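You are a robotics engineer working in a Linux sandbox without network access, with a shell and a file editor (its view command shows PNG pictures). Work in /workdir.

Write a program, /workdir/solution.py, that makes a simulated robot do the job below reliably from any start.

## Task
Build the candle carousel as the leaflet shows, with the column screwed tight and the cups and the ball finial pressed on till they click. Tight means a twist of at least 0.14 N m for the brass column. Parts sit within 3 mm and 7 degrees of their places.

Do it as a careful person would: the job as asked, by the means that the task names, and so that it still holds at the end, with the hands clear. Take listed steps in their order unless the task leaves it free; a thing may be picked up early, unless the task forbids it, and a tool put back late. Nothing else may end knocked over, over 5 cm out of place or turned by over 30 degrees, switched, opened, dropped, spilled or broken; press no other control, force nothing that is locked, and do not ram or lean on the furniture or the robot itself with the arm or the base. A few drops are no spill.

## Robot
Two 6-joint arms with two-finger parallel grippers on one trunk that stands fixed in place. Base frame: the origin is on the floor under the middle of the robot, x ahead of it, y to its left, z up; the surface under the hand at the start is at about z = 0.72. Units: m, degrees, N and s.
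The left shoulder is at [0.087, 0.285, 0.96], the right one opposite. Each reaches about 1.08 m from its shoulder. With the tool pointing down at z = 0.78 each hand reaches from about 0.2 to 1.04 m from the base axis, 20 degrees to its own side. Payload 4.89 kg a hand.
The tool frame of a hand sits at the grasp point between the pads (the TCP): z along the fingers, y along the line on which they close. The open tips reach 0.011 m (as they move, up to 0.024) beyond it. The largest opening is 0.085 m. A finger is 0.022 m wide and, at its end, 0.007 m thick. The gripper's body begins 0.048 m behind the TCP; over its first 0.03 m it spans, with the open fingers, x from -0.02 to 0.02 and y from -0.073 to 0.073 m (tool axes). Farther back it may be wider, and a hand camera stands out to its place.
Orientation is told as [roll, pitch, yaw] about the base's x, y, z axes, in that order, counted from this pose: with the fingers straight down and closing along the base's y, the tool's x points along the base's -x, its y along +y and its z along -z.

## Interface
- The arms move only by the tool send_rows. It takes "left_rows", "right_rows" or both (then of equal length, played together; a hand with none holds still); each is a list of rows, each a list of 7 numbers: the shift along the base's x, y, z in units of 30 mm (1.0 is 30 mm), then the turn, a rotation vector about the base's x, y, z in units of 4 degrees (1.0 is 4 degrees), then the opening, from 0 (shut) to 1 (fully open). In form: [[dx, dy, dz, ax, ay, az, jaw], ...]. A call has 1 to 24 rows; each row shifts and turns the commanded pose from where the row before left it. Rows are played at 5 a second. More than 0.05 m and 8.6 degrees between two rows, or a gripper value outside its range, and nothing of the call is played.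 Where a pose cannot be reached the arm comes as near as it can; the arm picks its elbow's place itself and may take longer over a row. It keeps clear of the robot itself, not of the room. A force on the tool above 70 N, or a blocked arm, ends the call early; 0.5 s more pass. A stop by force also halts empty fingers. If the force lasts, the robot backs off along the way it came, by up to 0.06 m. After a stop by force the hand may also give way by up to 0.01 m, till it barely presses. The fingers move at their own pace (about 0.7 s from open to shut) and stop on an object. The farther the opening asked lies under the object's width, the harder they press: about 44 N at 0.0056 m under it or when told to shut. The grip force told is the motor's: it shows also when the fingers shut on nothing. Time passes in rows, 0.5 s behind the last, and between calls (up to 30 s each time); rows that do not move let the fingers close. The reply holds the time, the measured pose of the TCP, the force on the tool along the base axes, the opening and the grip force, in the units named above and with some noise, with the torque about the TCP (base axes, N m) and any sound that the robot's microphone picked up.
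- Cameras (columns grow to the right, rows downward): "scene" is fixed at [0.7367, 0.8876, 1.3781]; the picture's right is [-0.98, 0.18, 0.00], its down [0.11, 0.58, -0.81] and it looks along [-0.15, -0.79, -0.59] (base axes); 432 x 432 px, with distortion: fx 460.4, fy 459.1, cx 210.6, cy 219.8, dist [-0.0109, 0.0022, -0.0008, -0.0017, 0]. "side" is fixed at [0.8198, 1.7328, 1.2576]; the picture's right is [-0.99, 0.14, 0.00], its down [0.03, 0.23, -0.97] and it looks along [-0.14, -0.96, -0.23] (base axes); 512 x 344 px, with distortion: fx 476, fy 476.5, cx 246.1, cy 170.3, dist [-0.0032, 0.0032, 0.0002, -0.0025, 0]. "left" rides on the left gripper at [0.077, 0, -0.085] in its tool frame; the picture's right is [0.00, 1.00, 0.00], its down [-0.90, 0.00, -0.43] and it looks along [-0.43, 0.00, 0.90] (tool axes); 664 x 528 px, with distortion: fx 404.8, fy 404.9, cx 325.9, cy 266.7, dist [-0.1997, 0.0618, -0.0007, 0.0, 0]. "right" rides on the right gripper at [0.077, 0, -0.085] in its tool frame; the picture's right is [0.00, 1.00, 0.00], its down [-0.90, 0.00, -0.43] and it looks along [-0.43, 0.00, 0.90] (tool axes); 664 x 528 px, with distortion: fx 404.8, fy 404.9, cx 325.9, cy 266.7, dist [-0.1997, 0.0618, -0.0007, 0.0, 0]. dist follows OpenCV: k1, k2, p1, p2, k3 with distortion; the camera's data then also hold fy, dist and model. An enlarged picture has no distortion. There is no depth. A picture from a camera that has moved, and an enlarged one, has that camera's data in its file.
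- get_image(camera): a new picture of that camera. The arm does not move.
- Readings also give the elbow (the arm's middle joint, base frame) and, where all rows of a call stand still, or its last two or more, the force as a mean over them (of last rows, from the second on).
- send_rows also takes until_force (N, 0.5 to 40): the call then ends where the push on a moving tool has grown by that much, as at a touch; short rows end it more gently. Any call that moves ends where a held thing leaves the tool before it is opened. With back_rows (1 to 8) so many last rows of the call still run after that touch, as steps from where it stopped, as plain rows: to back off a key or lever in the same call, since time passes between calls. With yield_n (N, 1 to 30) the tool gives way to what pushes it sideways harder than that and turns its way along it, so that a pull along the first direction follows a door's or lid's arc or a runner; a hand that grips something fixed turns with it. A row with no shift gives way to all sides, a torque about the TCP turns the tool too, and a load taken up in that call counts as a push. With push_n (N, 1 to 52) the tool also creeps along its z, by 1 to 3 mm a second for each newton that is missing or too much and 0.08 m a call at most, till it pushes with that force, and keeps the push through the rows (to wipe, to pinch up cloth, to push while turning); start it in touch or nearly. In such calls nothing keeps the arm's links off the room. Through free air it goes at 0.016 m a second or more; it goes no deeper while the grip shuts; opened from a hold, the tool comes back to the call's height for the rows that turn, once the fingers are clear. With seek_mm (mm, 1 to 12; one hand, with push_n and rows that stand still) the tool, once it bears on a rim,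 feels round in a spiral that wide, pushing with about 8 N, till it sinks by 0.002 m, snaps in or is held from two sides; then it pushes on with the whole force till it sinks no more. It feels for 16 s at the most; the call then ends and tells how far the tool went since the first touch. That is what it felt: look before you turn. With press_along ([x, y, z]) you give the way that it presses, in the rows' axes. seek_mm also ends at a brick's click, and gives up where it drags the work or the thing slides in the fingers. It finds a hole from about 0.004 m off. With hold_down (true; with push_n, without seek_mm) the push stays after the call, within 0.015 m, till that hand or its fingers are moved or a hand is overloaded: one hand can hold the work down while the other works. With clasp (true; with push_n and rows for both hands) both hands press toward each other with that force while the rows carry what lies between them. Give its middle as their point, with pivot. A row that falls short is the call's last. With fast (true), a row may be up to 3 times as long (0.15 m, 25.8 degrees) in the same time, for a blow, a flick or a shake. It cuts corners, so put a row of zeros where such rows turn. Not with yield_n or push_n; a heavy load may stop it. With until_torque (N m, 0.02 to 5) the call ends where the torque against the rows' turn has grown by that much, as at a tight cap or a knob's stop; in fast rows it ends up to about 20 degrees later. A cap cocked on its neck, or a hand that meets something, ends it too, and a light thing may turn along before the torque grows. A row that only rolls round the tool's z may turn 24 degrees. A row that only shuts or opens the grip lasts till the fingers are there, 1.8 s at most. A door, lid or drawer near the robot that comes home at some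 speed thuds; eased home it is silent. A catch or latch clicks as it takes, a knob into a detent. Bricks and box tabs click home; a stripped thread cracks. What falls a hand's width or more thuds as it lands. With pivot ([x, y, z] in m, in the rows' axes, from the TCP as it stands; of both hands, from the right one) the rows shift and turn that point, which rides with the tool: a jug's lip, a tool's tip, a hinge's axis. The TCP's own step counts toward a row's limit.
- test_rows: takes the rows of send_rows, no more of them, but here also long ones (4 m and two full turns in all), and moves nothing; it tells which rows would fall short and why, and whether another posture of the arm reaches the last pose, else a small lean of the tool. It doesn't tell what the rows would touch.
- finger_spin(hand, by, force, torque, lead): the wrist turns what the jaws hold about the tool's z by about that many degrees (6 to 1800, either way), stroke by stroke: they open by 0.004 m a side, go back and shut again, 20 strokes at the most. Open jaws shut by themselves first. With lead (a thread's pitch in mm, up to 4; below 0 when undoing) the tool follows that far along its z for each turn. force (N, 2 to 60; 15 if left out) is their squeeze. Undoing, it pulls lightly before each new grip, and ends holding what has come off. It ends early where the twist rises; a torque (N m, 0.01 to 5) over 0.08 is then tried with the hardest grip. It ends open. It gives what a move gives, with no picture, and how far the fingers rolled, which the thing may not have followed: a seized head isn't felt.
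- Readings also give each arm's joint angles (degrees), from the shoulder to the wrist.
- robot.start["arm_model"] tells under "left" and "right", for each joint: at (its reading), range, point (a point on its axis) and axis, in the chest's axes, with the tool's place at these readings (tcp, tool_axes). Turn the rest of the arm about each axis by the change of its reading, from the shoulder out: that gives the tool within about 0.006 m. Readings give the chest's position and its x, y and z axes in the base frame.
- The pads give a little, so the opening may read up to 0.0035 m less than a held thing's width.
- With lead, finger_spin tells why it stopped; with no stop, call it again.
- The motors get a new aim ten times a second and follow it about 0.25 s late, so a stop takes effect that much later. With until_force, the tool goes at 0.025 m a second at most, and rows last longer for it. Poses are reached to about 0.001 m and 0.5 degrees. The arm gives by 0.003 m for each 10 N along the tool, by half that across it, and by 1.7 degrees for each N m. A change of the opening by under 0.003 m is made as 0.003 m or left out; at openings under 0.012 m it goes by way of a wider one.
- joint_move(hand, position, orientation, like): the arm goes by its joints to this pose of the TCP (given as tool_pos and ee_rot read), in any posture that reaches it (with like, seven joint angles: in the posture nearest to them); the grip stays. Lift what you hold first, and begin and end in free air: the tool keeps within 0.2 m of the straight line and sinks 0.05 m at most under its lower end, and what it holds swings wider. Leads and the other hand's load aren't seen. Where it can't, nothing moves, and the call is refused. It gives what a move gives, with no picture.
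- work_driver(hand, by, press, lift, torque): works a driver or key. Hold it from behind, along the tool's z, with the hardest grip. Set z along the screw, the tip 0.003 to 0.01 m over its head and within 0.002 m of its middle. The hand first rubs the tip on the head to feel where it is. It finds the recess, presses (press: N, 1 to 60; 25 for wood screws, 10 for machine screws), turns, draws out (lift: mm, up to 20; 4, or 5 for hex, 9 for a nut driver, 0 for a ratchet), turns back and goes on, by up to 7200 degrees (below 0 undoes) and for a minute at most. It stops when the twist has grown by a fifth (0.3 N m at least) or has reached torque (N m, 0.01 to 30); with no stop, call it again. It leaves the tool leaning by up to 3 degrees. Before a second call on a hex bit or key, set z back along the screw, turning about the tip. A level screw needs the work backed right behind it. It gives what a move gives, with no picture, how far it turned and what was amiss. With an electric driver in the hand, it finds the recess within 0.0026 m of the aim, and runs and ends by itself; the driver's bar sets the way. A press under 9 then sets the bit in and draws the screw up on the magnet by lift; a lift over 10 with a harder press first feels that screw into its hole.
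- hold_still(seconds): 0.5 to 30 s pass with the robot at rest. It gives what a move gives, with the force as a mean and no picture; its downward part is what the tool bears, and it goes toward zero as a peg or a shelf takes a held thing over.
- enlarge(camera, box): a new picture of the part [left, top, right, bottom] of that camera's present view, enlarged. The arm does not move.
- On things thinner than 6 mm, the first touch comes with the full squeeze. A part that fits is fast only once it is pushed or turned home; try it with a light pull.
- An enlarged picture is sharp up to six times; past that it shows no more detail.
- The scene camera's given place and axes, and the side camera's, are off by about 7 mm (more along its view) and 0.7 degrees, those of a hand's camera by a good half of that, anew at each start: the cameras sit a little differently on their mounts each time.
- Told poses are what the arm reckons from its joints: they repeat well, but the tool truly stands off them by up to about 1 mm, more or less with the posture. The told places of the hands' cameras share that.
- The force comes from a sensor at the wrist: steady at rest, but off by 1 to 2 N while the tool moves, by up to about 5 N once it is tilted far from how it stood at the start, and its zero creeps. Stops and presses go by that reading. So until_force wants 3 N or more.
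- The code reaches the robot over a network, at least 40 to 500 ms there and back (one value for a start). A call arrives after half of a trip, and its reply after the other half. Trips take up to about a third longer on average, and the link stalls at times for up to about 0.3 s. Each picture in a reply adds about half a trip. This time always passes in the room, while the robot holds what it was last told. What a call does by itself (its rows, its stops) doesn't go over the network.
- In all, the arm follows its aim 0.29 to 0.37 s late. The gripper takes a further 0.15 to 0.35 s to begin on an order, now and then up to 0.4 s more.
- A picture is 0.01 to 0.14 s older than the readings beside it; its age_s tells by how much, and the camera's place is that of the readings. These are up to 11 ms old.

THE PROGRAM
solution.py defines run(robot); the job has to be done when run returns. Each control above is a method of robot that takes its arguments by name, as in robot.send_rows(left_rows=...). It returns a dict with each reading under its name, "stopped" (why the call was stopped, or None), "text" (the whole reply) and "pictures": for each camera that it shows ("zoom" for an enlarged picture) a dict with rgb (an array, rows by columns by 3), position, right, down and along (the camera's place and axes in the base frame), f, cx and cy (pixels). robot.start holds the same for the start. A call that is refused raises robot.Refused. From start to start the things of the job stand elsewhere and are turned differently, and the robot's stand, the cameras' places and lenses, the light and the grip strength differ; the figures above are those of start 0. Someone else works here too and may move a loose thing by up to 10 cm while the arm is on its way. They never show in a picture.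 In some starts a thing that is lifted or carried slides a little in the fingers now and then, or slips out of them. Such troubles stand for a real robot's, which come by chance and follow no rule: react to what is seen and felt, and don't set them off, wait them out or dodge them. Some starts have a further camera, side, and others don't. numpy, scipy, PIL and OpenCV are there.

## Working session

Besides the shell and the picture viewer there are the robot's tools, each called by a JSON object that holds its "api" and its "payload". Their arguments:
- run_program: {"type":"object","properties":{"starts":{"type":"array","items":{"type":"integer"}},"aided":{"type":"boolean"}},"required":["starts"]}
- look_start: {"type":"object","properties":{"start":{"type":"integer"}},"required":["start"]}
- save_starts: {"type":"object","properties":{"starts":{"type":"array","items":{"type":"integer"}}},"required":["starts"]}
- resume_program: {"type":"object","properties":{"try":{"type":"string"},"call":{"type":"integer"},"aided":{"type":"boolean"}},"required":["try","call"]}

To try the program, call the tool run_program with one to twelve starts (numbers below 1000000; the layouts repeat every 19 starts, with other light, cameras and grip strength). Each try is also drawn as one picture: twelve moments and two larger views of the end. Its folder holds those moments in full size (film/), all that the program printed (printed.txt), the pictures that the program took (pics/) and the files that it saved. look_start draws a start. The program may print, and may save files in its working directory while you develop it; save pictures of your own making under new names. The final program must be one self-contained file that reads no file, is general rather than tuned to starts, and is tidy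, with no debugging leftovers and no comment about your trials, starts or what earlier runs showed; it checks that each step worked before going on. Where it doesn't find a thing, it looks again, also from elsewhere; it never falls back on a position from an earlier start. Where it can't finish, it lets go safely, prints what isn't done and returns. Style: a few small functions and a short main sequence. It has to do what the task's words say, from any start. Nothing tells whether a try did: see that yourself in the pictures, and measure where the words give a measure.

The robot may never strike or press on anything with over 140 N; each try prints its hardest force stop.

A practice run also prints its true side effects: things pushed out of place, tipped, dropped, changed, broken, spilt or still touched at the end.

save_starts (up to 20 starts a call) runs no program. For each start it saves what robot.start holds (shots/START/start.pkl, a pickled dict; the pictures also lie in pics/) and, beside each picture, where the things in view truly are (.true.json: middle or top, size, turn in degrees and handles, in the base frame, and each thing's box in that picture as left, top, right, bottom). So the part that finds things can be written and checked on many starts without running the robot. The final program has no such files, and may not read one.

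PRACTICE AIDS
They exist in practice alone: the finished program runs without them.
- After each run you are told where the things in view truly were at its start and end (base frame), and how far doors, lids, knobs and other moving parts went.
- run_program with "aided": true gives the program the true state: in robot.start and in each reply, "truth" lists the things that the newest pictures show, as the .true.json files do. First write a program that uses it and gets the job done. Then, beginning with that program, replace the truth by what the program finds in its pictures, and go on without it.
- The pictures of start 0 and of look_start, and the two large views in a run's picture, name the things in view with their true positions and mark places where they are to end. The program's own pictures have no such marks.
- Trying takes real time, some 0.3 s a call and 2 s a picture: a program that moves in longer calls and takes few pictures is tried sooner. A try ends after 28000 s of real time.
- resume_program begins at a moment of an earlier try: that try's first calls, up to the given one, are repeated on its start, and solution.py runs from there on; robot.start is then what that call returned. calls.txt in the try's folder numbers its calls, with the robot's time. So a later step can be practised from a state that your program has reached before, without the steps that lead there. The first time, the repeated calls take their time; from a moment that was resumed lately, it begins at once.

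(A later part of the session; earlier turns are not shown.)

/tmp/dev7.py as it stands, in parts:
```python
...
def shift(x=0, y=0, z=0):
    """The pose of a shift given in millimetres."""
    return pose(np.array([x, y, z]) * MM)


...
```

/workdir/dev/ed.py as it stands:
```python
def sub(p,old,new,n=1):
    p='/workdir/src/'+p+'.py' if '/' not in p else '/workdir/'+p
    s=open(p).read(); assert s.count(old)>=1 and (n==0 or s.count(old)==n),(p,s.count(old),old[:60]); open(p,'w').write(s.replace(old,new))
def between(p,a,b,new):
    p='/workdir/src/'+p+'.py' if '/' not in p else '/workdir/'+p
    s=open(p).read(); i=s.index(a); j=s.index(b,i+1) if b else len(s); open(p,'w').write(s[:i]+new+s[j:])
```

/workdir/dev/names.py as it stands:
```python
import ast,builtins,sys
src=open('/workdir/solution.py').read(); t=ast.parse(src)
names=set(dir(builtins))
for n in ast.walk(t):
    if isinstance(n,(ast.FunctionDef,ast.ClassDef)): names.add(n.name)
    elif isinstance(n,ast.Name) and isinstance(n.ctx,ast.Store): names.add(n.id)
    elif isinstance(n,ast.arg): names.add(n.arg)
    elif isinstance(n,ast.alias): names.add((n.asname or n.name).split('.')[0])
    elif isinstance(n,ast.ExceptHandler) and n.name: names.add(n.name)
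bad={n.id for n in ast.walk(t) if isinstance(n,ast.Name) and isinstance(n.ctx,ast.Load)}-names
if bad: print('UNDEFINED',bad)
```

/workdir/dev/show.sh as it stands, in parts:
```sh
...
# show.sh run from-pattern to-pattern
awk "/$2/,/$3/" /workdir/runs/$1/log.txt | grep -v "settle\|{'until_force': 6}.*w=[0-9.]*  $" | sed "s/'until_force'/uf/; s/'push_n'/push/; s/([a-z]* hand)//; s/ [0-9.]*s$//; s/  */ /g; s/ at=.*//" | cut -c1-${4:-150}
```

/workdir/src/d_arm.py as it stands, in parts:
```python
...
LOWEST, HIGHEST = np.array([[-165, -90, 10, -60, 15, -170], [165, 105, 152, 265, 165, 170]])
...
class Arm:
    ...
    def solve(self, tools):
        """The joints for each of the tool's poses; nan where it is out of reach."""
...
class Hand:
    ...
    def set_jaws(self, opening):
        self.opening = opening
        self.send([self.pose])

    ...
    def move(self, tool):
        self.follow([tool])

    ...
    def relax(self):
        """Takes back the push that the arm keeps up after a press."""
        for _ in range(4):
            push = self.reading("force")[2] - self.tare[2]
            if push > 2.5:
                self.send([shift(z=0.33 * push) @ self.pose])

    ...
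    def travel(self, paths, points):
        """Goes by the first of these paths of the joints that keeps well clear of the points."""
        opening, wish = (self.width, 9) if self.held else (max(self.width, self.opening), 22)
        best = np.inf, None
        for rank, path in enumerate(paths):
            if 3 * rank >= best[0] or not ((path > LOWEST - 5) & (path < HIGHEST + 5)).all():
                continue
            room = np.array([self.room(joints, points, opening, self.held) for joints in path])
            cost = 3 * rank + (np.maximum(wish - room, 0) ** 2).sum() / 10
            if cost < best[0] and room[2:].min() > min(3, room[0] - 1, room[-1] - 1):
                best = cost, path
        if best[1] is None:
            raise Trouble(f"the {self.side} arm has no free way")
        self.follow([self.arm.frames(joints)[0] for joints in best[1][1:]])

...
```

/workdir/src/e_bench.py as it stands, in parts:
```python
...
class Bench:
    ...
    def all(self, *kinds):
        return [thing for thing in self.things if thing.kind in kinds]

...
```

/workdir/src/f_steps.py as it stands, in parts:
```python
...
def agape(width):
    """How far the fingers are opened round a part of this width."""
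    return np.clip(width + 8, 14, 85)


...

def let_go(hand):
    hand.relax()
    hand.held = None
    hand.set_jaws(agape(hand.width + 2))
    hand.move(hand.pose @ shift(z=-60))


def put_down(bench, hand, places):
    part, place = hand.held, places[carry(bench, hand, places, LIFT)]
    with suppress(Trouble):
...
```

```bash
cd /workdir && cat > /tmp/e.py <<'E'
from ed import *
f='src/f_steps.py'; d='src/d_arm.py'
sub(f,'''def let_go(hand):
    hand.relax()
    hand.held = None
    hand.set_jaws(agape(hand.width + 2))
    hand.move(hand.pose @ shift(z=-60))
''','''def let_go(hand):
    """Opens the fingers a little, and draws them back as far as the arm's reach allows."""
    hand.relax()
    hand.held = None
    hand.set_jaws(agape(hand.width + 2))
    ways = np.array([hand.pose @ shift(z=-back) for back in (60, 45, 30)])
    for tool in ways[np.isfinite(hand.arm.solve(ways)).all(1)][:1]:
        hand.move(tool)
''')
sub(d,'''        best = np.inf, None
        for rank, path in enumerate(paths):
            if 3 * rank >= best[0] or not ((path > LOWEST - 5) & (path < HIGHEST + 5)).all():''','''        low, high = np.minimum(LOWEST, self.joints) - 5, np.maximum(HIGHEST, self.joints) + 5
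        best = np.inf, None
        for rank, path in enumerate(paths):
            if 3 * rank >= best[0] or not ((path > low) & (path < high)).all():''')
E
PYTHONPATH=dev python /tmp/e.py; for r in 138 129; do f=runs/045_start$r/log.txt; n=$(grep -n "rim vane" $f | sed -n "$([ $r = 129 ] && echo 2 || echo 1)p" | cut -d: -f1); tail -n +$((n-11)) $f | awk '/inserted/{print; getline; print; exit} {print}' | grep "pick\|vane a\|push_n\|inserted\|rim,\|hub a" | sed "s/ t=[0-9.]* {[^}]*}//; s/ w=.*//; s/ [0-9.]*s$//; s/calls.*//" | sed '/vane a/s/ at=.*//' | tr -s ' ' | awk '/vane a/{printf "\n"} {printf "%s |",$0}' | cut -c1-290; echo; done
```

```text
 pick vane cost 94 right at [ 522.95 -352.1 731.39] part tilt 32 doubt 2 tool tilt 6 hold tilt 0 lean 30 cpu=86 |
 v117 vane a=0.56 d=[0.08 0.54 0.46] r=[0.53 0.45 0.11] |
 v120 vane a=0.48 d=[-2.5 0.14 -0.45] r=[-0.15 0.01 0.11] | v121 hub a=0.49 d=[1.32 1.05 0. ] r=[-0. -0. 0.03] at=[686.27 -95.87 875.06] | #475 p=[0.6629, -0.0772, 0.9316] F=[-1.7, 0.0, 8.8] Tz=-0.01 | rim, left [0.41 0.17 9.1 ]  |
 v124 vane a=0.37 d=[-0.17 -0.05 -0.01] r=[-0.03 -0.01 -0.14] | v125 hub a=0.50 d=[-0.12 -0.01 0. ] r=[-0. -0. -0.3] at=[686.14 -95.88 875.06] | #489 p=[0.6627, -0.0778, 0.931] F=[-1.9, 0.3, 10.6] Tz=0.0 | rim, left [-0.12 -0.24 12. ]  |
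 v128 vane a=0.43 d=[ 1.06 -0. 2.79] r=[ 0.01 -0.58 -0. ] | v129 hub a=0.49 d=[ 0.32 -0.21 0. ] r=[-0. -0. 0.08] at=[686.46 -96.09 875.07] | #503 p=[0.6623, -0.0776, 0.9298] F=[-2.8, 0.1, 9.4] Tz=0.0 | rim, left [-0.15 0.12 8.44]  |
 v132 vane a=0.42 d=[0.69 0.02 2.5 ] r=[ 0.01 -0.62 0.17] | v133 hub a=0.50 d=[-0.1 -0.14 0. ] r=[-0. -0. -0.03] at=[686.36 -96.23 875.07] | #517 p=[0.6605, -0.0752, 0.9364] F=[-1.3, -0.3, 10.7] Tz=-0.02 | rim, left [ 0.06 0.43 16.44]  |
 v136 vane a=0.43 d=[0.09 0.05 0.01] r=[-0.09 0. -0.09] | v137 hub a=0.51 d=[ 0.1 -0.11 0. ] r=[ 0. 0. -1.11] at=[686.46 -96.34 875.08] | #530 p=[0.6607, -0.0765, 0.9363] F=[-2.2, 2.1, 10.4] Tz=0.0 | rim, left [ 0.07 0.7 12.49]  |
 v140 vane a=0.48 d=[-1.73 0.12 -0.34] r=[-0. -4.13 -0.02] | v141 hub a=0.51 d=[-0.22 -0.15 0. ] r=[-0. -0. 0.82] at=[686.24 -96.49 875.08] | #543 p=[0.6618, -0.0754, 0.9355] F=[-0.9, 0.9, 8.9] Tz=-0.02 | rim, left [ 0.46 -0.13 10.36]  |
 v144 vane a=0.46 d=[0.37 0. 1.08] r=[ 0.12 -0.07 -0.13] | v145 hub a=0.49 d=[0.2 0.08 0. ] r=[-0. -0. 0.03] at=[686.44 -96.4 875.08] | #558 p=[0.6623, -0.077, 0.9357] F=[-1.2, 0.3, 8.8] Tz=-0.01 | rim, left [ 0.25 -0.14 11.92]  |
 v148 vane a=0.50 d=[-0.14 0.04 -0. ] r=[ 0.03 -0.07 0.1 ] | v149 hub a=0.50 d=[-0.12 0.16 0. ] r=[-0. -0. 0.01] at=[686.32 -96.24 875.09] | inserted, left [ 0.18 -0.28 -0.54]  |
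 v150 vane a=0.53 d=[-0.65 0.39 0.06] r=[-0.32 -0.04 -0.04] |

 pick vane cost 99 right at [ 379.01 -353.93 727.74] part tilt 36 doubt 2 tool tilt 13 hold tilt 20 lean 20 cpu=96 |
 v123 vane a=0.60 d=[-0.27 -0.77 0.44] r=[-0.52 -0.67 0.21] |
 v126 vane a=0.36 d=[-2.44 -0.05 -0.01] r=[ 0.03 -2.66 -0.15] | v127 hub a=0.51 d=[-0.8 0.58 0. ] r=[ 0. -0. 0.67] at=[571.63 -74.86 875.07] | #493 p=[0.5528, -0.059, 0.9364] F=[-3.3, 1.5, 10.4] Tz=-0.04 | rim, left [ 0.14 0.13 11.56]  |
 v130 vane a=0.43 d=[0.82 0.07 0.06] r=[-0.05 -0.29 0.16] | v131 hub a=0.57 d=[ 0.18 -0. 0. ] r=[0. 0. 0.06] at=[571.81 -74.86 875.08] | #506 p=[0.5525, -0.059, 0.9362] F=[-2.9, 0.6, 10.1] Tz=-0.06 | rim, left [ 0.11 -0.62 11.93]  |
 v134 vane a=0.43 d=[ 0.23 -0.04 0.02] r=[-0.02 -0.07 -0.08] | v135 hub a=0.57 d=[0.14 0.02 0. ] r=[ 0. 0. -0.] at=[571.95 -74.84 875.08] | #520 p=[0.5535, -0.0589, 0.936] F=[-2.4, 0.5, 10.7] Tz=-0.05 | rim, left [-0.65 0.4 12.37]  |
 v138 vane a=0.44 d=[ 0.28 -0.04 0.02] r=[ 0. -0.04 -0.08] | v139 hub a=0.56 d=[0.08 0.14 0. ] r=[0. 0. 0.01] at=[572.03 -74.7 875.09] | inserted, left [-0.04 0.34 -0.22]  |
 v140 vane a=0.63 d=[-0.03 -0.18 -0.12] r=[-1.88 -1.9 -0.07] |
```

```bash
cd /workdir && cat build.sh && wc -l src/* && cat src/f_steps.py
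```

```text
#!/bin/bash
# build.sh            -> final program
# build.sh dev [stop-kind] [state file]  -> with development hooks
cd /workdir; cat src/*.py > solution.py
if [ "$1" = dev ]; then
  python - "$2" "$3" >> solution.py <<'P'
import sys, os
print("\n_STOP = %r\n_RESUME = %r" % (sys.argv[1], open(sys.argv[2],'rb').read() if sys.argv[2] else None))
P
  cat dev/debug.py >> solution.py
fi
python -c "import ast;ast.parse(open('solution.py').read())" && wc -l solution.py
python dev/names.py
  155 src/a_geometry.py
  148 src/b_parts.py
  329 src/c_vision.py
  329 src/d_arm.py
  325 src/e_bench.py
  501 src/f_steps.py
 1787 total


# ---------------------------------------------------------------- choosing grips

HOVER, LIFT = 24, 35
AWKWARD = 130

# A way to take a thing. The hold is the tool's pose in the thing's frame, once the pads have squared it up;
# the tool comes down at the approach.
Plan = namedtuple("Plan", "cost hand thing hold approach width", defaults=(None,) * 5)


def agape(width):
    """How far the fingers are opened round a part of this width."""
    return np.clip(width + 8, 14, 85)


@cache
def holds(kind, spare):
    """Ways to grip a part: a cost, the tool's pose in the part's frame, and the width."""
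    found = []
    for rank, (handle, width, reach) in enumerate(HANDLES[kind] + SPARE_HANDLES[kind] * spare):
        for tilt, aside in grid(range(-180, 180, 10), (0, -6, 6, -9, 9)):
            sine, cosine = np.sin(np.radians(tilt)), np.cos(np.radians(tilt))
            depths = [depth for depth in range(3, 21) if depth * cosine + 11 * abs(sine) - aside * sine <= reach]
            for depth in {3, 5, 8, *depths[-1:]}.intersection(depths[:3] if abs(aside) > 6 else depths):
                tool = handle @ turn(Y, tilt) @ DOWN @ shift(aside, 0, depth - fingertip(width))
                if room_around(shift(z=2000) @ tool, gripper_boxes(round(width + 3)), kind.cloud + (0, 0, 2)) > 0.5:
                    found.append((20 * rank + 20 * (depth < 4) + 60 / depth + aside ** 2 / 8, tool, width))
    return sorted(found, key=lambda hold: hold[0] + 20 * hold[1][2, 2])


def spins(kind, place):
    """The turns about a part's axis that leave its grips as they are; one of them has the pads level."""
    if kind is VANE:
        return np.eye(4)[None]
    level = heading(place[2, :2]) if angle(place[:3, 2], Z) > 3 else 0
    return np.array([turn(Z, level + degrees) for degrees in range(0, 360, 15)])


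def leans(thing):
    """Turns about a lying vane's stem, with their cost, by which the closing pads may right it."""
    if thing.kind is not VANE or abs(thing.place[2, 1]) < 0.2:
        return [(0, np.eye(4))]
    way = -np.sign(thing.place[2, 1])
    return [(1.5 * degrees, shift(z=6) @ turn(X, way * degrees) @ shift(z=-6)) for degrees in (0, 10, 20, 30)]


def easiest(hand, tools, lift, width, points, near, limit=np.inf):
    """The cost and the index of the pose at which a hand can best open, shut, back off and lift."""
    ways = np.array([tools, tools @ shift(z=-30), tools @ shift(z=-60), shift(z=lift) @ tools])
    joints = hand.arm.solve(ways)
    costs = (hand.arm.strain(joints).max(0) + angle(tools[:, :3, 2], -Z) ** 2 / 60
             + 0.04 * np.nan_to_num(np.abs(joints[0] - near).max(-1)))
    best = limit, None
    for k in np.argsort(costs):
        if costs[k] >= best[0]:
            break
        room = room_around(tools[k], gripper_boxes(round(width)), points[:0])
        for step in joints[:, k]:
            if room > 1:
                room = min(room, hand.room(step, points, agape(width)))
        cost = costs[k] + 4 * max(7 - room, 0) + 0.3 * max(20 - room, 0)
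        if room > 1 and cost < best[0]:
            best = cost, k
    return best


def plan(bench, things, goals, lift, limit=np.inf, spare=False):
    """The cheapest way to take one of the things to one of the goals."""
    best = Plan(limit)
    for thing, hand in itertools.product(things if goals else [], (bench.active, bench.other(bench.active))):
        points, turns = bench.obstacles(hand, thing), spins(thing.kind, thing.place)
        ends = np.vstack([goal @ spins(thing.kind, goal) for goal in goals])
        for (lean_cost, lean), (hold_cost, hold, width) in itertools.product(leans(thing), holds(thing.kind, spare)):
            cost, approaches = lean_cost + hold_cost + 8 * (hand is not bench.active), lean @ turns @ hold
            least = angle(ends[:, :3, :3] @ hold[:3, 2], -Z).min() ** 2 / 60
            if cost + least >= min(best.cost, 200) or (lean_cost and width > 2):
                continue
            pick_cost, k = easiest(hand, thing.place @ approaches, LIFT, width, points, hand.joints,
                                   best.cost - cost - least)
            if k is not None:
                near = hand.arm.solve(thing.place @ approaches[k])
                put_cost, j = easiest(hand, ends @ hold, lift, width, points, near, best.cost - cost - pick_cost)
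                if j is not None:
                    best = Plan(cost + pick_cost + put_cost, hand, thing, turns[k] @ hold, approaches[k], width)
    return best


def free_places(bench, part, attitude):
    """Poses in which a part may be put down in this attitude, on even ground and clear of all else; the best first."""
    yaws = range(0, 360, 45) if attitude[2, 2] < 1 else [0]
    rests = np.array([turn(Z, yaw) @ part.kind.resting(pose(axes=attitude[:3, :3])) for yaw in yaws])
    places = np.vstack([bench.frame @ shift(x, y) @ rests for x, y in grid(range(-60, 61, 20), range(-360, 361, 20))])
    outline = part.kind.cloud[::len(part.kind.cloud) // 30]
    outline = outline + 10 * MM * unit(outline - part.kind.shape.middle)
    points = outline @ places[:, :3, :3].transpose(0, 2, 1) + places[:, None, :3, 3]
    heights = bench.ground(points.reshape(-1, 3)).reshape(len(places), -1)
    others = np.vstack([other.cloud for other in bench.things if other is not part])
    room = cKDTree(others[others[:, 2] > TABLE + 10 * MM, :2]).query(points[..., :2])[0].min(1)
    places[:, 2, 3] += heights[:, 0] - TABLE
    found = []
    for k in np.argsort(0.05 * norm(places[:, :3, 3] - part.spot, axis=1) - room):
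        if (np.ptp(heights[k]) == 0 and room[k] > 8 * MM and not bench.under_fan(places[k, :3, 3])
                and all(np.abs(places[k] - place).max() > 0.07 for place in found)):
            found.append(places[k])
    return found[:5 + 2 * len(yaws)]


def stopovers(bench, part, rest, goals, lift):
    """Poses in which a part could be put to rest so that it is easy to take it to a goal from there."""
    before, handy = part.place, []
    for place in free_places(bench, part, rest):
        part.place = place
        if len(handy) < 4 and plan(bench, [part], goals, lift, 0.9 * AWKWARD).hand:
            handy.append(place)
    part.place = before
    return handy


# ---------------------------------------------------------------- handling parts

def close_on(bench, way):
    hand, thing, name = way.hand, way.thing, way.thing.kind.name
    view = bench.snap(thing.corners, 10)
    if not bench.confirm(thing, [view], (3, 3, thing.doubt, 2 * thing.doubt, 2 * thing.doubt, 3), (7, 7, 1, 3, 3, 12)):
        raise Trouble(f"the {name} is no longer where it was")
    tool = thing.place @ way.approach
    hand.move(tool @ shift(z=-35))
    hand.feel(tool)
    if norm(step_between(hand.pose, tool)[:3]) > 2.5 * MM:
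        tips = [shift(0, side * (hand.width / 2 + 3.5), fingertip(hand.width)) for side in (-1, 1)]
        bench.things += [Thing(BUMP, hand.pose @ tip) for tip in tips]
        raise Trouble(f"the fingers met something beside the {name}")
    hand.set_jaws(0)
    if not hand.grips(way.width):
        raise Trouble(f"the fingers missed the {name}")


def pick_up(bench, way):
    hand = way.hand
    hand.opening = agape(way.width)
    bench.go(hand, way.thing.place @ way.approach @ shift(z=-60))
    try:
        close_on(bench, way)
    except Trouble:
        bench.forget(way.thing)
        raise
    hand.held, hand.grip, hand.span = way.thing, inv(way.hold), way.width
    hand.rise(LIFT)


def measure_grip(bench, hand):
    """Looks how the held part sits between the pads; it may have slid along them."""
    part, doubt, here, views = hand.held, hand.held.doubt, hand.pose, []
    aside = 8 * (part.kind is VANE and hand.room(hand.joints, bench.obstacles(hand), hand.width) > 12)
    for offset in ((0, aside, -26), (0, -aside, -13), (0, 0, 0)):
        hand.move(here @ shift(*offset))
        views.append(bench.snap(part.corners[part.kind.shape.points[:, 0] < 37 * MM], 8))
    views[-1].retakes = views[:-1]
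    sigmas = (0.5 + doubt, 0.4, doubt, 0.5, 0.5 + doubt / 2, 0.8), (3, 0.5, 5, 1, 4, 2)
    if not bench.confirm(part, views[-1:], *sigmas, axes=hand.pose[:3, :3]):
        raise Trouble(f"the {part.kind.name} is not in the fingers as it was taken")
    hand.grip = inv(hand.pose) @ part.place


def tool_for(hand, goal):
    """The tool's pose that has the held part at the goal; a round part keeps its turn about its axis."""
    if hand.held.kind is not VANE:
        axis = hand.held.place[:3, 2]
        upright = turn(unit(np.cross(axis, goal[:3, 2])), angle(axis, goal[:3, 2]))
        goal = pose(goal[:3, 3], (upright @ hand.held.place)[:3, :3])
    return goal @ inv(hand.grip)


def carry(bench, hand, goals, lift):
    """Takes the held part to a height above the handiest goal; returns the index of that goal."""
    tools = np.reshape([goal @ spins(hand.held.kind, goal) for goal in goals], (-1, 4, 4)) @ inv(hand.grip)
    _, k = easiest(hand, tools, lift, hand.span, bench.obstacles(hand), hand.joints)
    if k is None:
        raise Trouble(f"the {hand.held.kind.name} can't be brought to its place in this grip")
    bench.go(hand, shift(z=lift) @ tools[k])
    return k * len(goals) // len(tools)


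def let_go(hand):
    """Opens the fingers a little, and draws them back as far as the arm's reach allows."""
    hand.relax()
    hand.held = None
    hand.set_jaws(agape(hand.width + 2))
    ways = np.array([hand.pose @ shift(z=-back) for back in (60, 45, 30)])
    for tool in ways[np.isfinite(hand.arm.solve(ways)).all(1)][:1]:
        hand.move(tool)


def put_down(bench, hand, places):
    part, place = hand.held, places[carry(bench, hand, places, LIFT)]
    with suppress(Trouble):
        measure_grip(bench, hand)
    hand.feel(shift(z=-2) @ tool_for(hand, place), 4)
    let_go(hand)
    part.place, part.doubt = place, 1


def lay_aside(bench):
    """Puts a part that is still held down on free ground, in one of its rests or else as it is held."""
    part = bench.active.held
    if part:
        attitudes = (*(rest for rest in part.kind.rests if rest[2, 2] > -0.1), part.place)
        put_down(bench, bench.active, [place for way in attitudes for place in free_places(bench, part, way)])


def move_to(bench, part, places, limit=np.inf):
    """Puts a part down at one of the places, if the cost of that is within the limit; tells if it did."""
    way = plan(bench, [part], places, LIFT, limit, spare=True)
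    if way.hand:
        pick_up(bench, way)
        put_down(bench, way.hand, places)
    return bool(way.hand)


def move_over(bench, part, goals, lift, limit=np.inf):
    """Puts a part to rest where it is easier to take."""
    rests = sorted((rest for rest in part.kind.rests if rest[2, 2] > -0.1), key=lambda rest: -rest[2, 2])
    return any(move_to(bench, part, stopovers(bench, part, rest, goals, lift), limit) for rest in rests)


def turn_over(bench, part):
    """Puts a part down as far toward upright as the hand can turn it, and finds it again where it comes to rest."""
    roll = turn(X, -30 * (part.kind is VANE))
    for pitch in (pitch for pitch in (30, 55, 70, 90, 115) if pitch < angle(part.place[:3, 2], Z) - 25):
        ways = (pitch, -pitch) if part.kind is VANE else (pitch,)
        if move_to(bench, part, [place for way in ways for place in free_places(bench, part, turn(Y, way) @ roll)]):
            bench.forget(part)
            bench.find_loose(part.kind, [])
            return True
    return False


def fetch(bench, kind, goals, lift):
    """Picks up the handiest part of a kind; those that the fan will cover go first.
    If it lies awkwardly, it is only put down in a better way for now."""
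    parts = sorted(bench.loose(kind), key=lambda part: -part.place[2, 2])
    if not parts:
        raise Trouble(f"no loose {kind.name} is in sight")
    for choice in [part for part in parts if kind is VANE and bench.under_fan(part.spot)], parts:
        way = plan(bench, choice, goals, lift)
        if way.cost > AWKWARD and any(move_over(bench, part, goals, lift, way.cost) for part in choice):
            return
        if way.hand:
            pick_up(bench, way)
            return
    if not any(turn_over(bench, part) for part in parts):
        for thing in parts + bench.all(BUMP):
            bench.forget(thing)
        raise Trouble(f"there is no way to grip the {kind.name}")


def clear_finial(bench):
    """Stands the finial aside if it lies where the fan would be in the hand's way."""
    goals = [host.place @ seat @ SEATS[FINIAL][1][0] for host, seat in bench.open_seats(HUB)]
    for finial in bench.loose(FINIAL):
        if bench.under_fan(finial.spot):
            move_over(bench, finial, goals, SEATS[FINIAL][2] + HOVER)


def lower(hand, tool, depth, enough):
    """Lowers the hand toward a pose that has the held part so deep in a seat, and presses a little for as long as
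    it sinks and more than enough is left. Returns the mm that are left."""
    def height():
        return (hand.pose - tool)[2, 3] / MM

    for level, stride in ((depth + 7, 4), (depth + 2.5, 2), (-7, 2)):
        if hand.feel(shift(z=level) @ tool, stride=stride):
            break
    before = np.inf
    while enough < height() < before - 1.5:
        before = height()
        hand.press(10)
    left = height()
    hand.relax()
    return left


def insert(bench, hand, host, seat):
    """Puts the held part into a seat. Where it meets the rim, it takes aim anew and tries a little aside.
    How high a vane sits in the fingers hardly shows in a picture, but such a touch tells."""
    part, snaps = hand.held, bench.link.snaps
    depth, proud = SEATS[part.kind][2:]
    enough = proud + min(3.5, (depth - proud) / 2)
    for across, along in ((0, 0), (0, 0), (0, 1), (0, -1), (1.2, 0), (-1.2, 0), (0, 2), (0, -2)):
        measure_grip(bench, hand)
        bench.track(host, bench.snap(host.corners, 8))
        tool = tool_for(hand, host.place @ seat)
        if norm((tool - hand.pose)[:2, 3]) > 8 * MM:
            raise Trouble(f"the seat for the {part.kind.name} is not where the way was planned to")
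        aside = pose(moved(turn(Z, heading(hand.pose[:3, 1])), (across, along, 0)) * MM)
        height = lower(hand, aside @ tool, depth, enough)
        if -5.5 < height < enough or bench.link.snaps > snaps:
            return
        if part.kind is VANE and abs(height - depth) < 7:
            hand.grip, part.doubt = inv(hand.pose) @ shift(z=depth - height) @ part.place, 0.3
        hand.rise(depth + HOVER - height)
    raise Trouble(f"the {part.kind.name} does not go into its seat")


def place_part(bench, kind):
    """Brings one part of a kind to an open seat, and looks whether it stays there."""
    seats, (depth, proud) = bench.open_seats(kind), SEATS[kind][2:]
    goals = [host.place @ seat for host, seat in seats]
    if not bench.active.held:
        if kind is HUB:
            clear_finial(bench)
        fetch(bench, kind, goals, depth + HOVER)
    hand, part, snaps = bench.active, bench.active.held, bench.link.snaps
    if not part or part.kind is not kind:
        lay_aside(bench)
        return
    host, seat = seats[carry(bench, hand, goals, depth + HOVER)]
    insert(bench, hand, host, seat)
    let_go(hand)
    spin = turn(Z, heading((inv(host.place @ seat) @ part.place)[:3, 0]) * (kind is HUB))
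    part.fast = bench.link.snaps > snaps
    part.host, part.seat = host, seat @ spin @ shift(z=0 if part.fast else proud)
    if not bench.check_seat(part, [bench.snap(part.corners, 10)]):
        raise Trouble(f"the {kind.name} is not seen in its seat")


# ---------------------------------------------------------------- making parts fast

TIGHT = 0.21  # N m: the 0.14 that are asked for, with a margin for the wrist sensor's error


def come_over(bench, part, height, opening, tilts=(0,)):
    """Brings the handier hand over a fitted part; returns the hand, and the tool's pose that has the fingertips at
    that height (mm) of the part. A hand that must tilt to reach a cup lays its lower fingertip across the rim."""
    options = []
    for hand, tilt in itertools.product(bench.hands, tilts):
        tip = shift(0, 6 * np.sign(tilt) * (part.kind is CUP), -fingertip(opening))
        stands = spins(part.kind, part.place) @ shift(z=height) @ turn(X, tilt) @ DOWN @ tip
        cost, k = easiest(hand, part.place @ stands, 60, opening, bench.obstacles(hand, part), hand.joints)
        if k is not None:
            options.append((cost + 1.5 * abs(tilt) + 10 * (hand is not bench.active), hand, stands[k]))
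    if not options:
        raise Trouble(f"no hand can reach the {part.kind.name}")
    _, hand, stand = min(options, key=lambda option: option[0])
    hand.opening = opening
    bench.go(hand, shift(z=part.kind.height - height + LIFT) @ part.place @ stand)
    bench.track(part, bench.snap(part.corners, 10))
    return hand, part.place @ stand


def press_home(bench, part):
    """Presses on a cup or the finial with the shut fingertips, ever harder, till it clicks. One that bears the whole
    push at the height of its seat, and does so again after all was looked over, had clicked home already."""
    hand, tool = come_over(bench, part, part.kind.height, 0, range(-20, 21, 10))
    snaps = bench.link.snaps
    hand.move(shift(z=8) @ tool)
    hand.feel(shift(z=-6) @ tool)
    for force in (15, 24, 32, 39, 46, 52):
        if bench.link.snaps == snaps and abs((hand.pose - tool)[2, 3]) < 6 * MM:
            hand.press(force)
    height = (hand.pose - tool)[2, 3] / MM + SEATS[part.kind][3]
    part.presses += 1
    hand.relax()
    hand.rise(LIFT)
    if bench.link.snaps == snaps and (part.presses < 2 or abs(height) > 1.5):
        raise Trouble(f"the {part.kind.name} does not click home")


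def wind_back(bench, hand, column, height):
    """Opens the fingers and centres the upright hand on the column at this height (mm), ready for a whole stroke."""
    hand.relax()
    hand.set_jaws(30)
    hand.roll(-150 - hand.arm.sign * hand.joints[5])
    bench.track(column, bench.snap([column.spot], 40))
    hand.feel(pose(moved(column.place, height * MM * Z)) @ turn(Z, heading(-hand.pose[:3, 0])) @ DOWN)


def run_down(hand):
    """Turns the column by one stroke, and tells if it came snug. So that the base stays in its place, the hand
    presses a little and gives way sideways."""
    hand.set_jaws(0)
    return any(hand.roll(150, 6.5, push_n=13, yield_n=2, until_torque=float(np.clip(0.11 - hand.twist, 0.06, 0.1)))
               or hand.twist > 0.08 for _ in range(2))


def tighten(hand):
    """Turns on with the palm on the spindle, which leaves the pads' whole hold for the twist; tells if it is tight."""
    hand.feel(shift(z=-20) @ hand.pose, 5)
    hand.set_jaws(0)
    for _ in range(20):
        hand.roll(2, push_n=20)
        if hand.twist > TIGHT:
            return True
    return False


def screw_tight(bench, column):
    hand, _ = come_over(bench, column, 110, 30)
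    for _ in range(10):
        wind_back(bench, hand, column, 136)
        if run_down(hand):
            wind_back(bench, hand, column, 127)
            if tighten(hand):
                let_go(hand)
                hand.rise(20)
                return
    raise Trouble("the column does not come tight")


def make_fast(bench, part):
    (screw_tight if part.kind is COLUMN else press_home)(bench, part)
    part.fast, part.seat = True, part.seat @ shift(z=-SEATS[part.kind][3])


# ---------------------------------------------------------------- the job

def back_off(bench):
    """Gets the working hand clear after a mishap, and notes a part that it has lost."""
    hand = bench.active
    if hand.held and not hand.grips(hand.span):
        bench.forget(hand.held)
        hand.held = None
    if hand.held:
        hand.relax()
        hand.rise(LIFT)
    else:
        let_go(hand)


def recover(bench, failures):
    """Gets ready to go on after so many mishaps in a row. A part that is still held gets a second chance."""
    with suppress(Trouble):
        if bench.active.held:
            bench.find_base([bench.look(bench.base.spot, 0.42, 0.25, heading(bench.frame[:3, 0]))])
            if failures == 1:
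                return
    lay_aside(bench)
    bench.survey()


def next_step(bench):
    """What the leaflet asks for next, as a function to call; None when all is built."""
    for kind in KIT:
        for part in bench.fitted(kind):
            if SEATS[kind][3] and not part.fast:
                return partial(make_fast, bench, part)
        if bench.open_seats(kind):
            return partial(place_part, bench, kind)
    return None


def build(bench):
    """Works through the leaflet, and looks everything over after a mishap and at the end.
    What goes wrong again is next tried in another posture."""
    failures, inspected = int(any(bench.missing(kind) for kind in KIT)), False
    for _ in range(80):
        try:
            if failures:
                recover(bench, failures)
            step = next_step(bench)
            if not step and inspected:
                return
            (step or bench.inspect)()
            failures, inspected = 0, not step
            for hand in bench.hands:
                hand.arm.failed.clear()
        except Trouble as trouble:
            print(f"Trouble: {trouble}.")
            if failures:
                bench.active.arm.failed.append(bench.active.joints)
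            with suppress(Trouble):
                back_off(bench)
            failures += 1
            if failures > 6:
                return


def finish(bench):
    """Lets go, takes the hands away, and tells what is not done."""
    for action in (lay_aside, lambda bench: bench.park(bench.active)):
        with suppress(Trouble):
            action(bench)
    left = {kind.name: count - sum(part.fast or not SEATS[kind][3] for part in bench.fitted(kind))
            for kind, count in KIT.items()}
    undone = ", ".join(f"{count} x {name}" for name, count in left.items() if count)
    print(f"Not done: {undone}." if undone else "The carousel is built.")


def run(robot):
    bench = Bench(robot)
    for _ in range(3):
        try:
            bench.get_bearings()
        except Trouble as trouble:
            print(f"Trouble: {trouble}.")
        else:
            build(bench)
            break
    finish(bench)
```

```bash
cd /workdir && cat src/e_bench.py
```

```text
# ---------------------------------------------------------------- keeping track of the bench

STANCES = np.array([turn(Z, yaw) @ turn(Y, pitch) @ turn(X, roll) @ DOWN
                    for yaw, pitch, roll in grid(range(0, 360, 15), range(-45, 31, 15), (-20, 0, 20))])
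GAZE = np.array([-0.27, 0, 0.963])
SWEEPS = ((0, 0, 15), (-0.08, 0, 30), (0.05, 50, 0), (0, -50, -10))
FIXTURES = (PARTS_TRAY, VANE_TRAY, LEAFLET)


class Bench:
    """The two hands, and what is known of the things before them."""

    def __init__(self, robot):
        self.link = Link(robot)
        self.hands = [Hand(self.link, side) for side in HANDS]
        self.active, self.base = self.hands[0], Thing(BASE, np.eye(4))
        self.things, self.lost, self.frame = [], [], np.eye(4)
        self.sweeps, self.sides = itertools.cycle(SWEEPS), itertools.cycle(((-70, 70), (-20, 130), (20, -130)))

    def all(self, *kinds):
        return [thing for thing in self.things if thing.kind in kinds]

    def loose(self, *kinds):
        return [thing for thing in self.all(*kinds) if not thing.host]

    def fitted(self, *kinds):
        return [thing for thing in self.all(*kinds) if thing.host]

    def missing(self, kind):
        return KIT[kind] - len(self.all(kind))

    def open_seats(self, kind):
        """The (host, seat) pairs that still wait for a part of this kind."""
        host_kind, seats = SEATS[kind][:2]
        hosts = [self.base] if host_kind is BASE else self.fitted(host_kind)
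        return [(host, seat) for host, seat in itertools.product(hosts, seats)
                if not any(part.host is host and norm((part.seat - seat)[:2, 3]) < 4 * MM for part in self.all(kind))]

    def under_fan(self, point):
        """Tells whether a hand that reaches for this point would come close to the fitted vanes."""
        return norm((point - self.base.spot)[:2]) < 0.21

    def forget(self, thing):
        self.things.remove(thing)
        self.lost.append(thing)
        for guest in [part for part in self.things if part.host is thing]:
            self.forget(guest)

    def add(self, thing, views):
        self.things.append(thing)
        for view in views:
            view.screens.append(thing)

    # -------- moving about and looking

    def other(self, hand):
        return self.hands[hand is self.hands[0]]

    def obstacles(self, hand, without=None, other_joints=PARKED):
        clouds = [thing.cloud for thing in self.things if thing not in (hand.held, without)]
        points = np.vstack([BEAM, self.other(hand).arm.cloud(other_joints), *clouds])
        return points[points[:, 2] > TABLE + 1 * MM]

    def park(self, hand):
        if np.abs(hand.joints - PARKED).max() > 3:
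            hand.travel(hand.hops(PARKED), self.obstacles(hand, other_joints=self.other(hand).joints))

    def go(self, hand, tool):
        """Brings a hand to a pose, with the other out of its way."""
        self.park(self.other(hand))
        self.active = hand
        goal, points = hand.arm.solve(tool), self.obstacles(hand)
        try:
            hand.travel([*(hand.low_roads(goal, points, self.frame) if hand.held else ()), *hand.hops(goal)], points)
        except Trouble:
            if np.isfinite(goal).all() and (not hand.held or hand.grips(hand.span)):
                hand.arm.failed.append(goal)
            raise

    def snap(self, points, margin):
        return self.active.snap(points, margin, self.things)

    def look(self, point, distance, radius, yaw, pitch=15, hands=None):
        """A picture of a point from so far away, with the tool as nearly at this yaw and pitch as it can be."""
        wanted, options = (turn(Z, yaw) @ turn(Y, pitch) @ DOWN)[:3, :3], []
        for hand in hands or ([self.active] if self.active.held else self.hands):
            tools = pose(point) @ STANCES @ pose(-distance * GAZE - hand.mount[:3, 3])
            joints, axes = hand.arm.solve(tools), tools[:, :3, :3]
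            costs = (angle(axes @ GAZE, wanted @ GAZE) + 0.2 * angle(axes[..., 1], wanted[:, 1])
                     + hand.arm.strain(joints) + 40 * norm(point - hand.arm.shoulder) + 5 * (hand is not self.active))
            points = self.obstacles(hand)
            free = (k for k in np.argsort(costs)
                    if np.isfinite(costs[k]) and hand.room(joints[k], points, 85, hand.held) > 25)
            options += [(costs[k], hand, tools[k]) for k in itertools.islice(free, 1)]
        if not options:
            raise Trouble("no hand can look at a place")
        _, hand, tool = min(options, key=lambda option: option[0])
        hand.opening = 0 if hand.held else 85
        self.go(hand, tool)
        return self.snap([point], radius / MM)

    def sweep(self):
        """Pictures all along the bench, each time from another side."""
        ahead, yaw, pitch = next(self.sweeps)
        places = [moved(self.frame, (ahead, y, 0)) for y in (-0.35, -0.18, 0, 0.18, 0.35)]
        if norm(places[0] - self.active.pose[:3, 3]) > norm(places[-1] - self.active.pose[:3, 3]):
            places.reverse()
        return [self.look(place, 0.37, 0.22, heading(self.frame[:3, 0]) + yaw, pitch) for place in places]

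    # -------- finding things

    def ground(self, points):
        """The height of what a loose thing would lie on at these points; nan off the work area."""
        heights = np.where((np.abs(moved(inv(self.frame), points)[:, :2]) < (0.25, 0.6)).all(1), TABLE, np.nan)
        for thing in self.all(*FIXTURES, BASE):
            local, shape = moved(inv(thing.place), points)[:, :2], thing.kind.shape
            inside = ((local > shape.points.min(0)[:2]) & (local < shape.points.max(0)[:2])).all(1)
            if thing.kind is BASE:
                inside = norm(local, axis=1) < 80 * MM
            heights[inside] = TABLE + {BASE: 20, LEAFLET: np.nan}.get(thing.kind, 8) * MM
        return heights

    def confirm(self, thing, views, *sigmas, axes=np.eye(3)):
        """Corrects a thing's pose by the pictures; tells whether it is there."""
        score, place = locate(thing, views, *sigmas, axes=axes)
        if score > SURE:
            thing.place = place
        return score > SURE

    def track(self, host, view):
        """Corrects where the carousel stands, and how its hub is turned, by a picture of one of its parts."""
        spin = {BASE: 3, HUB: 5}.get(host.kind, 0.02)
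        score, place = locate(host, [view], *[(2 * k, 2 * k, 0.02, 0.02, 0.02, spin * k) for k in (1, 4)])
        if score < (FAINT if host is self.base else 0.3):
            raise Trouble(f"the {host.kind.name} is no longer where it was")
        self.base.place = pose((place - host.place)[:3, 3]) @ self.base.place
        host.place = place
        if host is self.base:
            self.find_turn(view)

    def find_turn(self, view):
        """Finds how the round base is turned, by its free pegs and the cups that are fast on it.
        Of the four turns in which it looks the same, it gets that nearest to its last one."""
        marks = [Thing(PEG, seat, base) for base, seat in self.open_seats(CUP)]
        marks += [cup for cup in self.fitted(CUP) if cup.fast]
        places, merits = [self.base.place @ turn(Z, degrees) for degrees in range(-44, 45, 2)], []
        for place in places:
            self.base.place = place
            merits.append(sum(Probe(view, mark, mark.place, 1.5 * MM).support for mark in marks))
        self.base.place = places[np.argmax(merits)]
        self.base.place = locate(self.base, [view], (2, 2, 0.02, 0.02, 0.02, 2))[1]

    def overlaps(self, thing):
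        tree = cKDTree(thing.cloud)
        return any(np.isfinite(tree.query(other.cloud, distance_upper_bound=3 * MM)[0]).mean() > 0.15
                   for other in self.all(*KIT))

    def examine(self, kind, point, radius, views):
        """Looks closely, from two sides, for a part that may lie in any way near a point."""
        def ground(points):
            return np.where(norm((points - point)[:, :2], axis=1) < radius, self.ground(points), np.nan)

        point = np.r_[point[:2], TABLE + 20 * MM]
        close = [self.look(point, 0.3, radius + kind.shape.radius, heading(self.frame[:3, 0]) + yaw, -5)
                 for yaw in next(self.sides)]
        found = [(FOUND, None)]
        for rests in kind.rests, kind.props:
            if max(score for score, _ in found) < CERTAIN:
                found += [(score, thing) for score, thing in search(kind, rests, close, ground, self.all(*KIT), 12)
                          if not self.overlaps(thing)]
        _, thing = max(found, key=lambda find: find[0])
        if thing:
            self.add(thing, views)

    def find_racked(self, views):
        for tray in self.all(*RACKS):
            kind, homes = RACKS[tray.kind]
            for thing in (Thing(kind, tray.place @ home) for home in homes if self.missing(kind)):
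                fits = [locate(thing, [view], (2, 2, 0.1, 0.3, 0.3, 1)) for view in views_of(thing.spot, views)]
                score, thing.place = max(fits, key=lambda found: found[0], default=(0, thing.place))
                if score > FOUND and not self.overlaps(thing):
                    self.add(thing, views)

    def find_loose(self, kind, views):
        """Searches for the missing parts of a kind. Doubtful finds, and the places where one was lost,
        get a closer look."""
        leads, found = [(0.35, part.spot, 0.08) for part in self.lost if part.kind is kind], []
        plain = 1 if leads else 0.45
        for rank, rest in enumerate(kind.rests):
            if sum(score > 0.45 for score, _ in found) < self.missing(kind):
                more = search(kind, [rest], views, self.ground, self.all(*KIT), 5 + 3 * self.missing(kind))
                found = distinct(found + [(score - 0.05 * rank, thing) for score, thing in more])
        for score, thing in found[:self.missing(kind) + 2]:
            if score > plain and self.missing(kind) and not self.overlaps(thing):
                self.add(thing, views)
            elif score > FAINT and not self.overlaps(thing):
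                leads.append((score, thing.spot, 0.025))
        for _, point, radius in sorted(leads, key=lambda lead: -lead[0]):
            if self.missing(kind):
                with suppress(Trouble):
                    self.examine(kind, point, radius, views)
        self.lost = [thing for thing in self.lost if thing.kind in KIT and self.missing(thing.kind)]

    def find_base(self, views):
        """Finds the base; of the four turns in which it looks the same, it gets that nearest to its last one."""
        for view in views:
            del view.screens[1:]
        kind = BASE_WITH_CUPS if len(self.fitted(CUP)) > 1 else BASE
        found = [find for view in views
                 for find in search(kind, kind.rests, [view], lambda points: TABLE + 0 * self.ground(points), [], 3)]
        score, base = max(found, key=lambda find: find[0], default=(0, None))
        if score < FAINT:
            raise Trouble("the base is not in sight")
        place = base.place
        quarters = round(heading((inv(place) @ self.base.place)[:3, 0]) / 90)
        self.base.place = pose([*place[:2, 3], TABLE]) @ turn(Z, heading(place[:3, 0]) + 90 * quarters)

    def find_fixtures(self, views):
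        for view in views:
            del view.screens[1:]
        yaws = heading(self.frame[:3, 0]) + np.arange(-20, 21, 2)
        trays, frame = find_trays(views, yaws)
        score, place = match_plan(LEAFLET, views, yaws, lambda points: (
            np.abs(moved(inv(frame), points)[:, :2] - (0.2, 0)) < (0.15, 0.5)).all(1))
        self.frame, fixtures = frame, trays + [Thing(LEAFLET, place)] * int(score > 0.4)
        for thing in fixtures:
            thing.place = fit(thing, thing.place, views, spring((10, 10, 0.02, 0.01, 0.01, 3)), (8, 5, 3, 2, 1))
            self.things = [other for other in self.things if other.kind is not thing.kind] + [thing]

    def calibrate(self, hand):
        """Finds out how the hand's camera sits on its mount, and where the base is."""
        centre = moved(self.base.place, (0, 0, 0.02))
        away = heading(centre - hand.arm.shoulder)
        hand.mount_error = np.eye(4)
        views = [self.look(centre, 0.27, 0.11, away + yaw, pitch, [hand])
                 for yaw, pitch in ((-60, -15), (0, 15), (60, -15))]
        self.find_base(views[1:2])
        hand.mount_error = calibrate(self.base, views)
        if min(agreement(self.base, self.base.place, [view]) for view in views) < 0.3:
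            raise Trouble(f"the {hand.side} camera's views of the base disagree")

    def take_stock(self, views):
        """Finds the fixtures and the loose parts in pictures of the whole bench."""
        self.find_fixtures(views)
        for view in views:
            view.screens[1:] = self.things
        for part in self.loose(*KIT):
            if all(locate(part, [view], (2, 2, 0.1, 0.3, 0.3, 2))[0] < FAINT for view in views_of(part.spot, views)):
                self.forget(part)
        for view in views:
            view.screens[1:] = self.things
        self.find_racked(views)
        for kind in KIT:
            self.find_loose(kind, views)

    def get_bearings(self):
        """Finds the base, calibrates the cameras on it, and takes stock."""
        for hand in self.hands:
            self.park(hand)
            hand.mount_error = np.eye(4)
        scene = self.link.call("get_image", camera="scene")["pictures"]["scene"]
        overview = [View(scene, camera_of(scene)), *(hand.snap([hand.pose[:3, 3]], 500, []) for hand in self.hands)]
        self.frame = find_trays(overview, range(0, 360, 10))[1]
        self.things = [Thing(LEAFLET, self.frame @ shift(110, y)) for y in (-400, 0, 400)]
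        views = self.sweep()
        self.find_fixtures(views)
        self.find_base(views)
        self.things.append(self.base)
        for hand in (self.active, self.other(self.active)):
            self.calibrate(hand)
        for view in views:
            view.camera = view.camera @ view.hand.mount_error
        self.take_stock(views)

    # -------- checking the carousel

    def check_seat(self, part, views):
        """Tells whether a part is seen in its seat (True), is not in it (False), or can't be made out (None).
        A part that is seen askew or standing high becomes a loose one."""
        fits = [locate(part, [view], (1, 1, 0.3, 1, 1, 1), (2, 2, 5, 5, 5, 2)) for view in views]
        if any(score > SURE and norm((place - part.place)[:3, 3]) < 3.5 * MM and angle(place[:3, 2], Z) < 6.5
               for score, place in fits):
            return True
        score, place = max(fits, key=lambda found: found[0])
        if score > 0.45:
            part.host, part.doubt, part.place = None, 2, place
            return False
        hidden = max(len(view.edges(part, part.place)[0]) for view in views) < 60
        return None if score > FAINT or hidden else False

    def inspect(self):
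        """Looks the carousel over from two sides, and notes which parts really sit in it."""
        centre = moved(self.base.place, (0, 0, 0.09))
        views = [self.look(centre, 0.33, 0.13, heading(self.frame[:3, 0]) + yaw, -20) for yaw in (-70, 70)]
        for view, host in itertools.product(views, [self.base, *self.fitted(HUB)]):
            with suppress(Trouble):
                self.track(host, view)
        for kind in KIT:
            if sum(part.fast for part in self.fitted(kind)) == KIT[kind]:
                continue
            for part in self.fitted(kind):
                if self.check_seat(part, views) is False and part.host:
                    self.forget(part)
            for host, seat in self.open_seats(kind):
                part = Thing(kind, seat @ shift(z=SEATS[kind][3]), host)
                if self.missing(kind) and (self.check_seat(part, views) or not part.host):
                    self.add(part, views)

    def survey(self):
        """Finds everything anew."""
        views = self.sweep()
        self.find_base(views)
        self.inspect()
        self.take_stock(views)


def distinct(found):
    """The best of each group of finds that lie at one spot, the best first."""
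    kept = []
    for score, thing in sorted(found, key=lambda find: -find[0]):
        if all(norm(thing.spot - other.spot) > 15 * MM for _, other in kept):
            kept.append((score, thing))
    return kept
```

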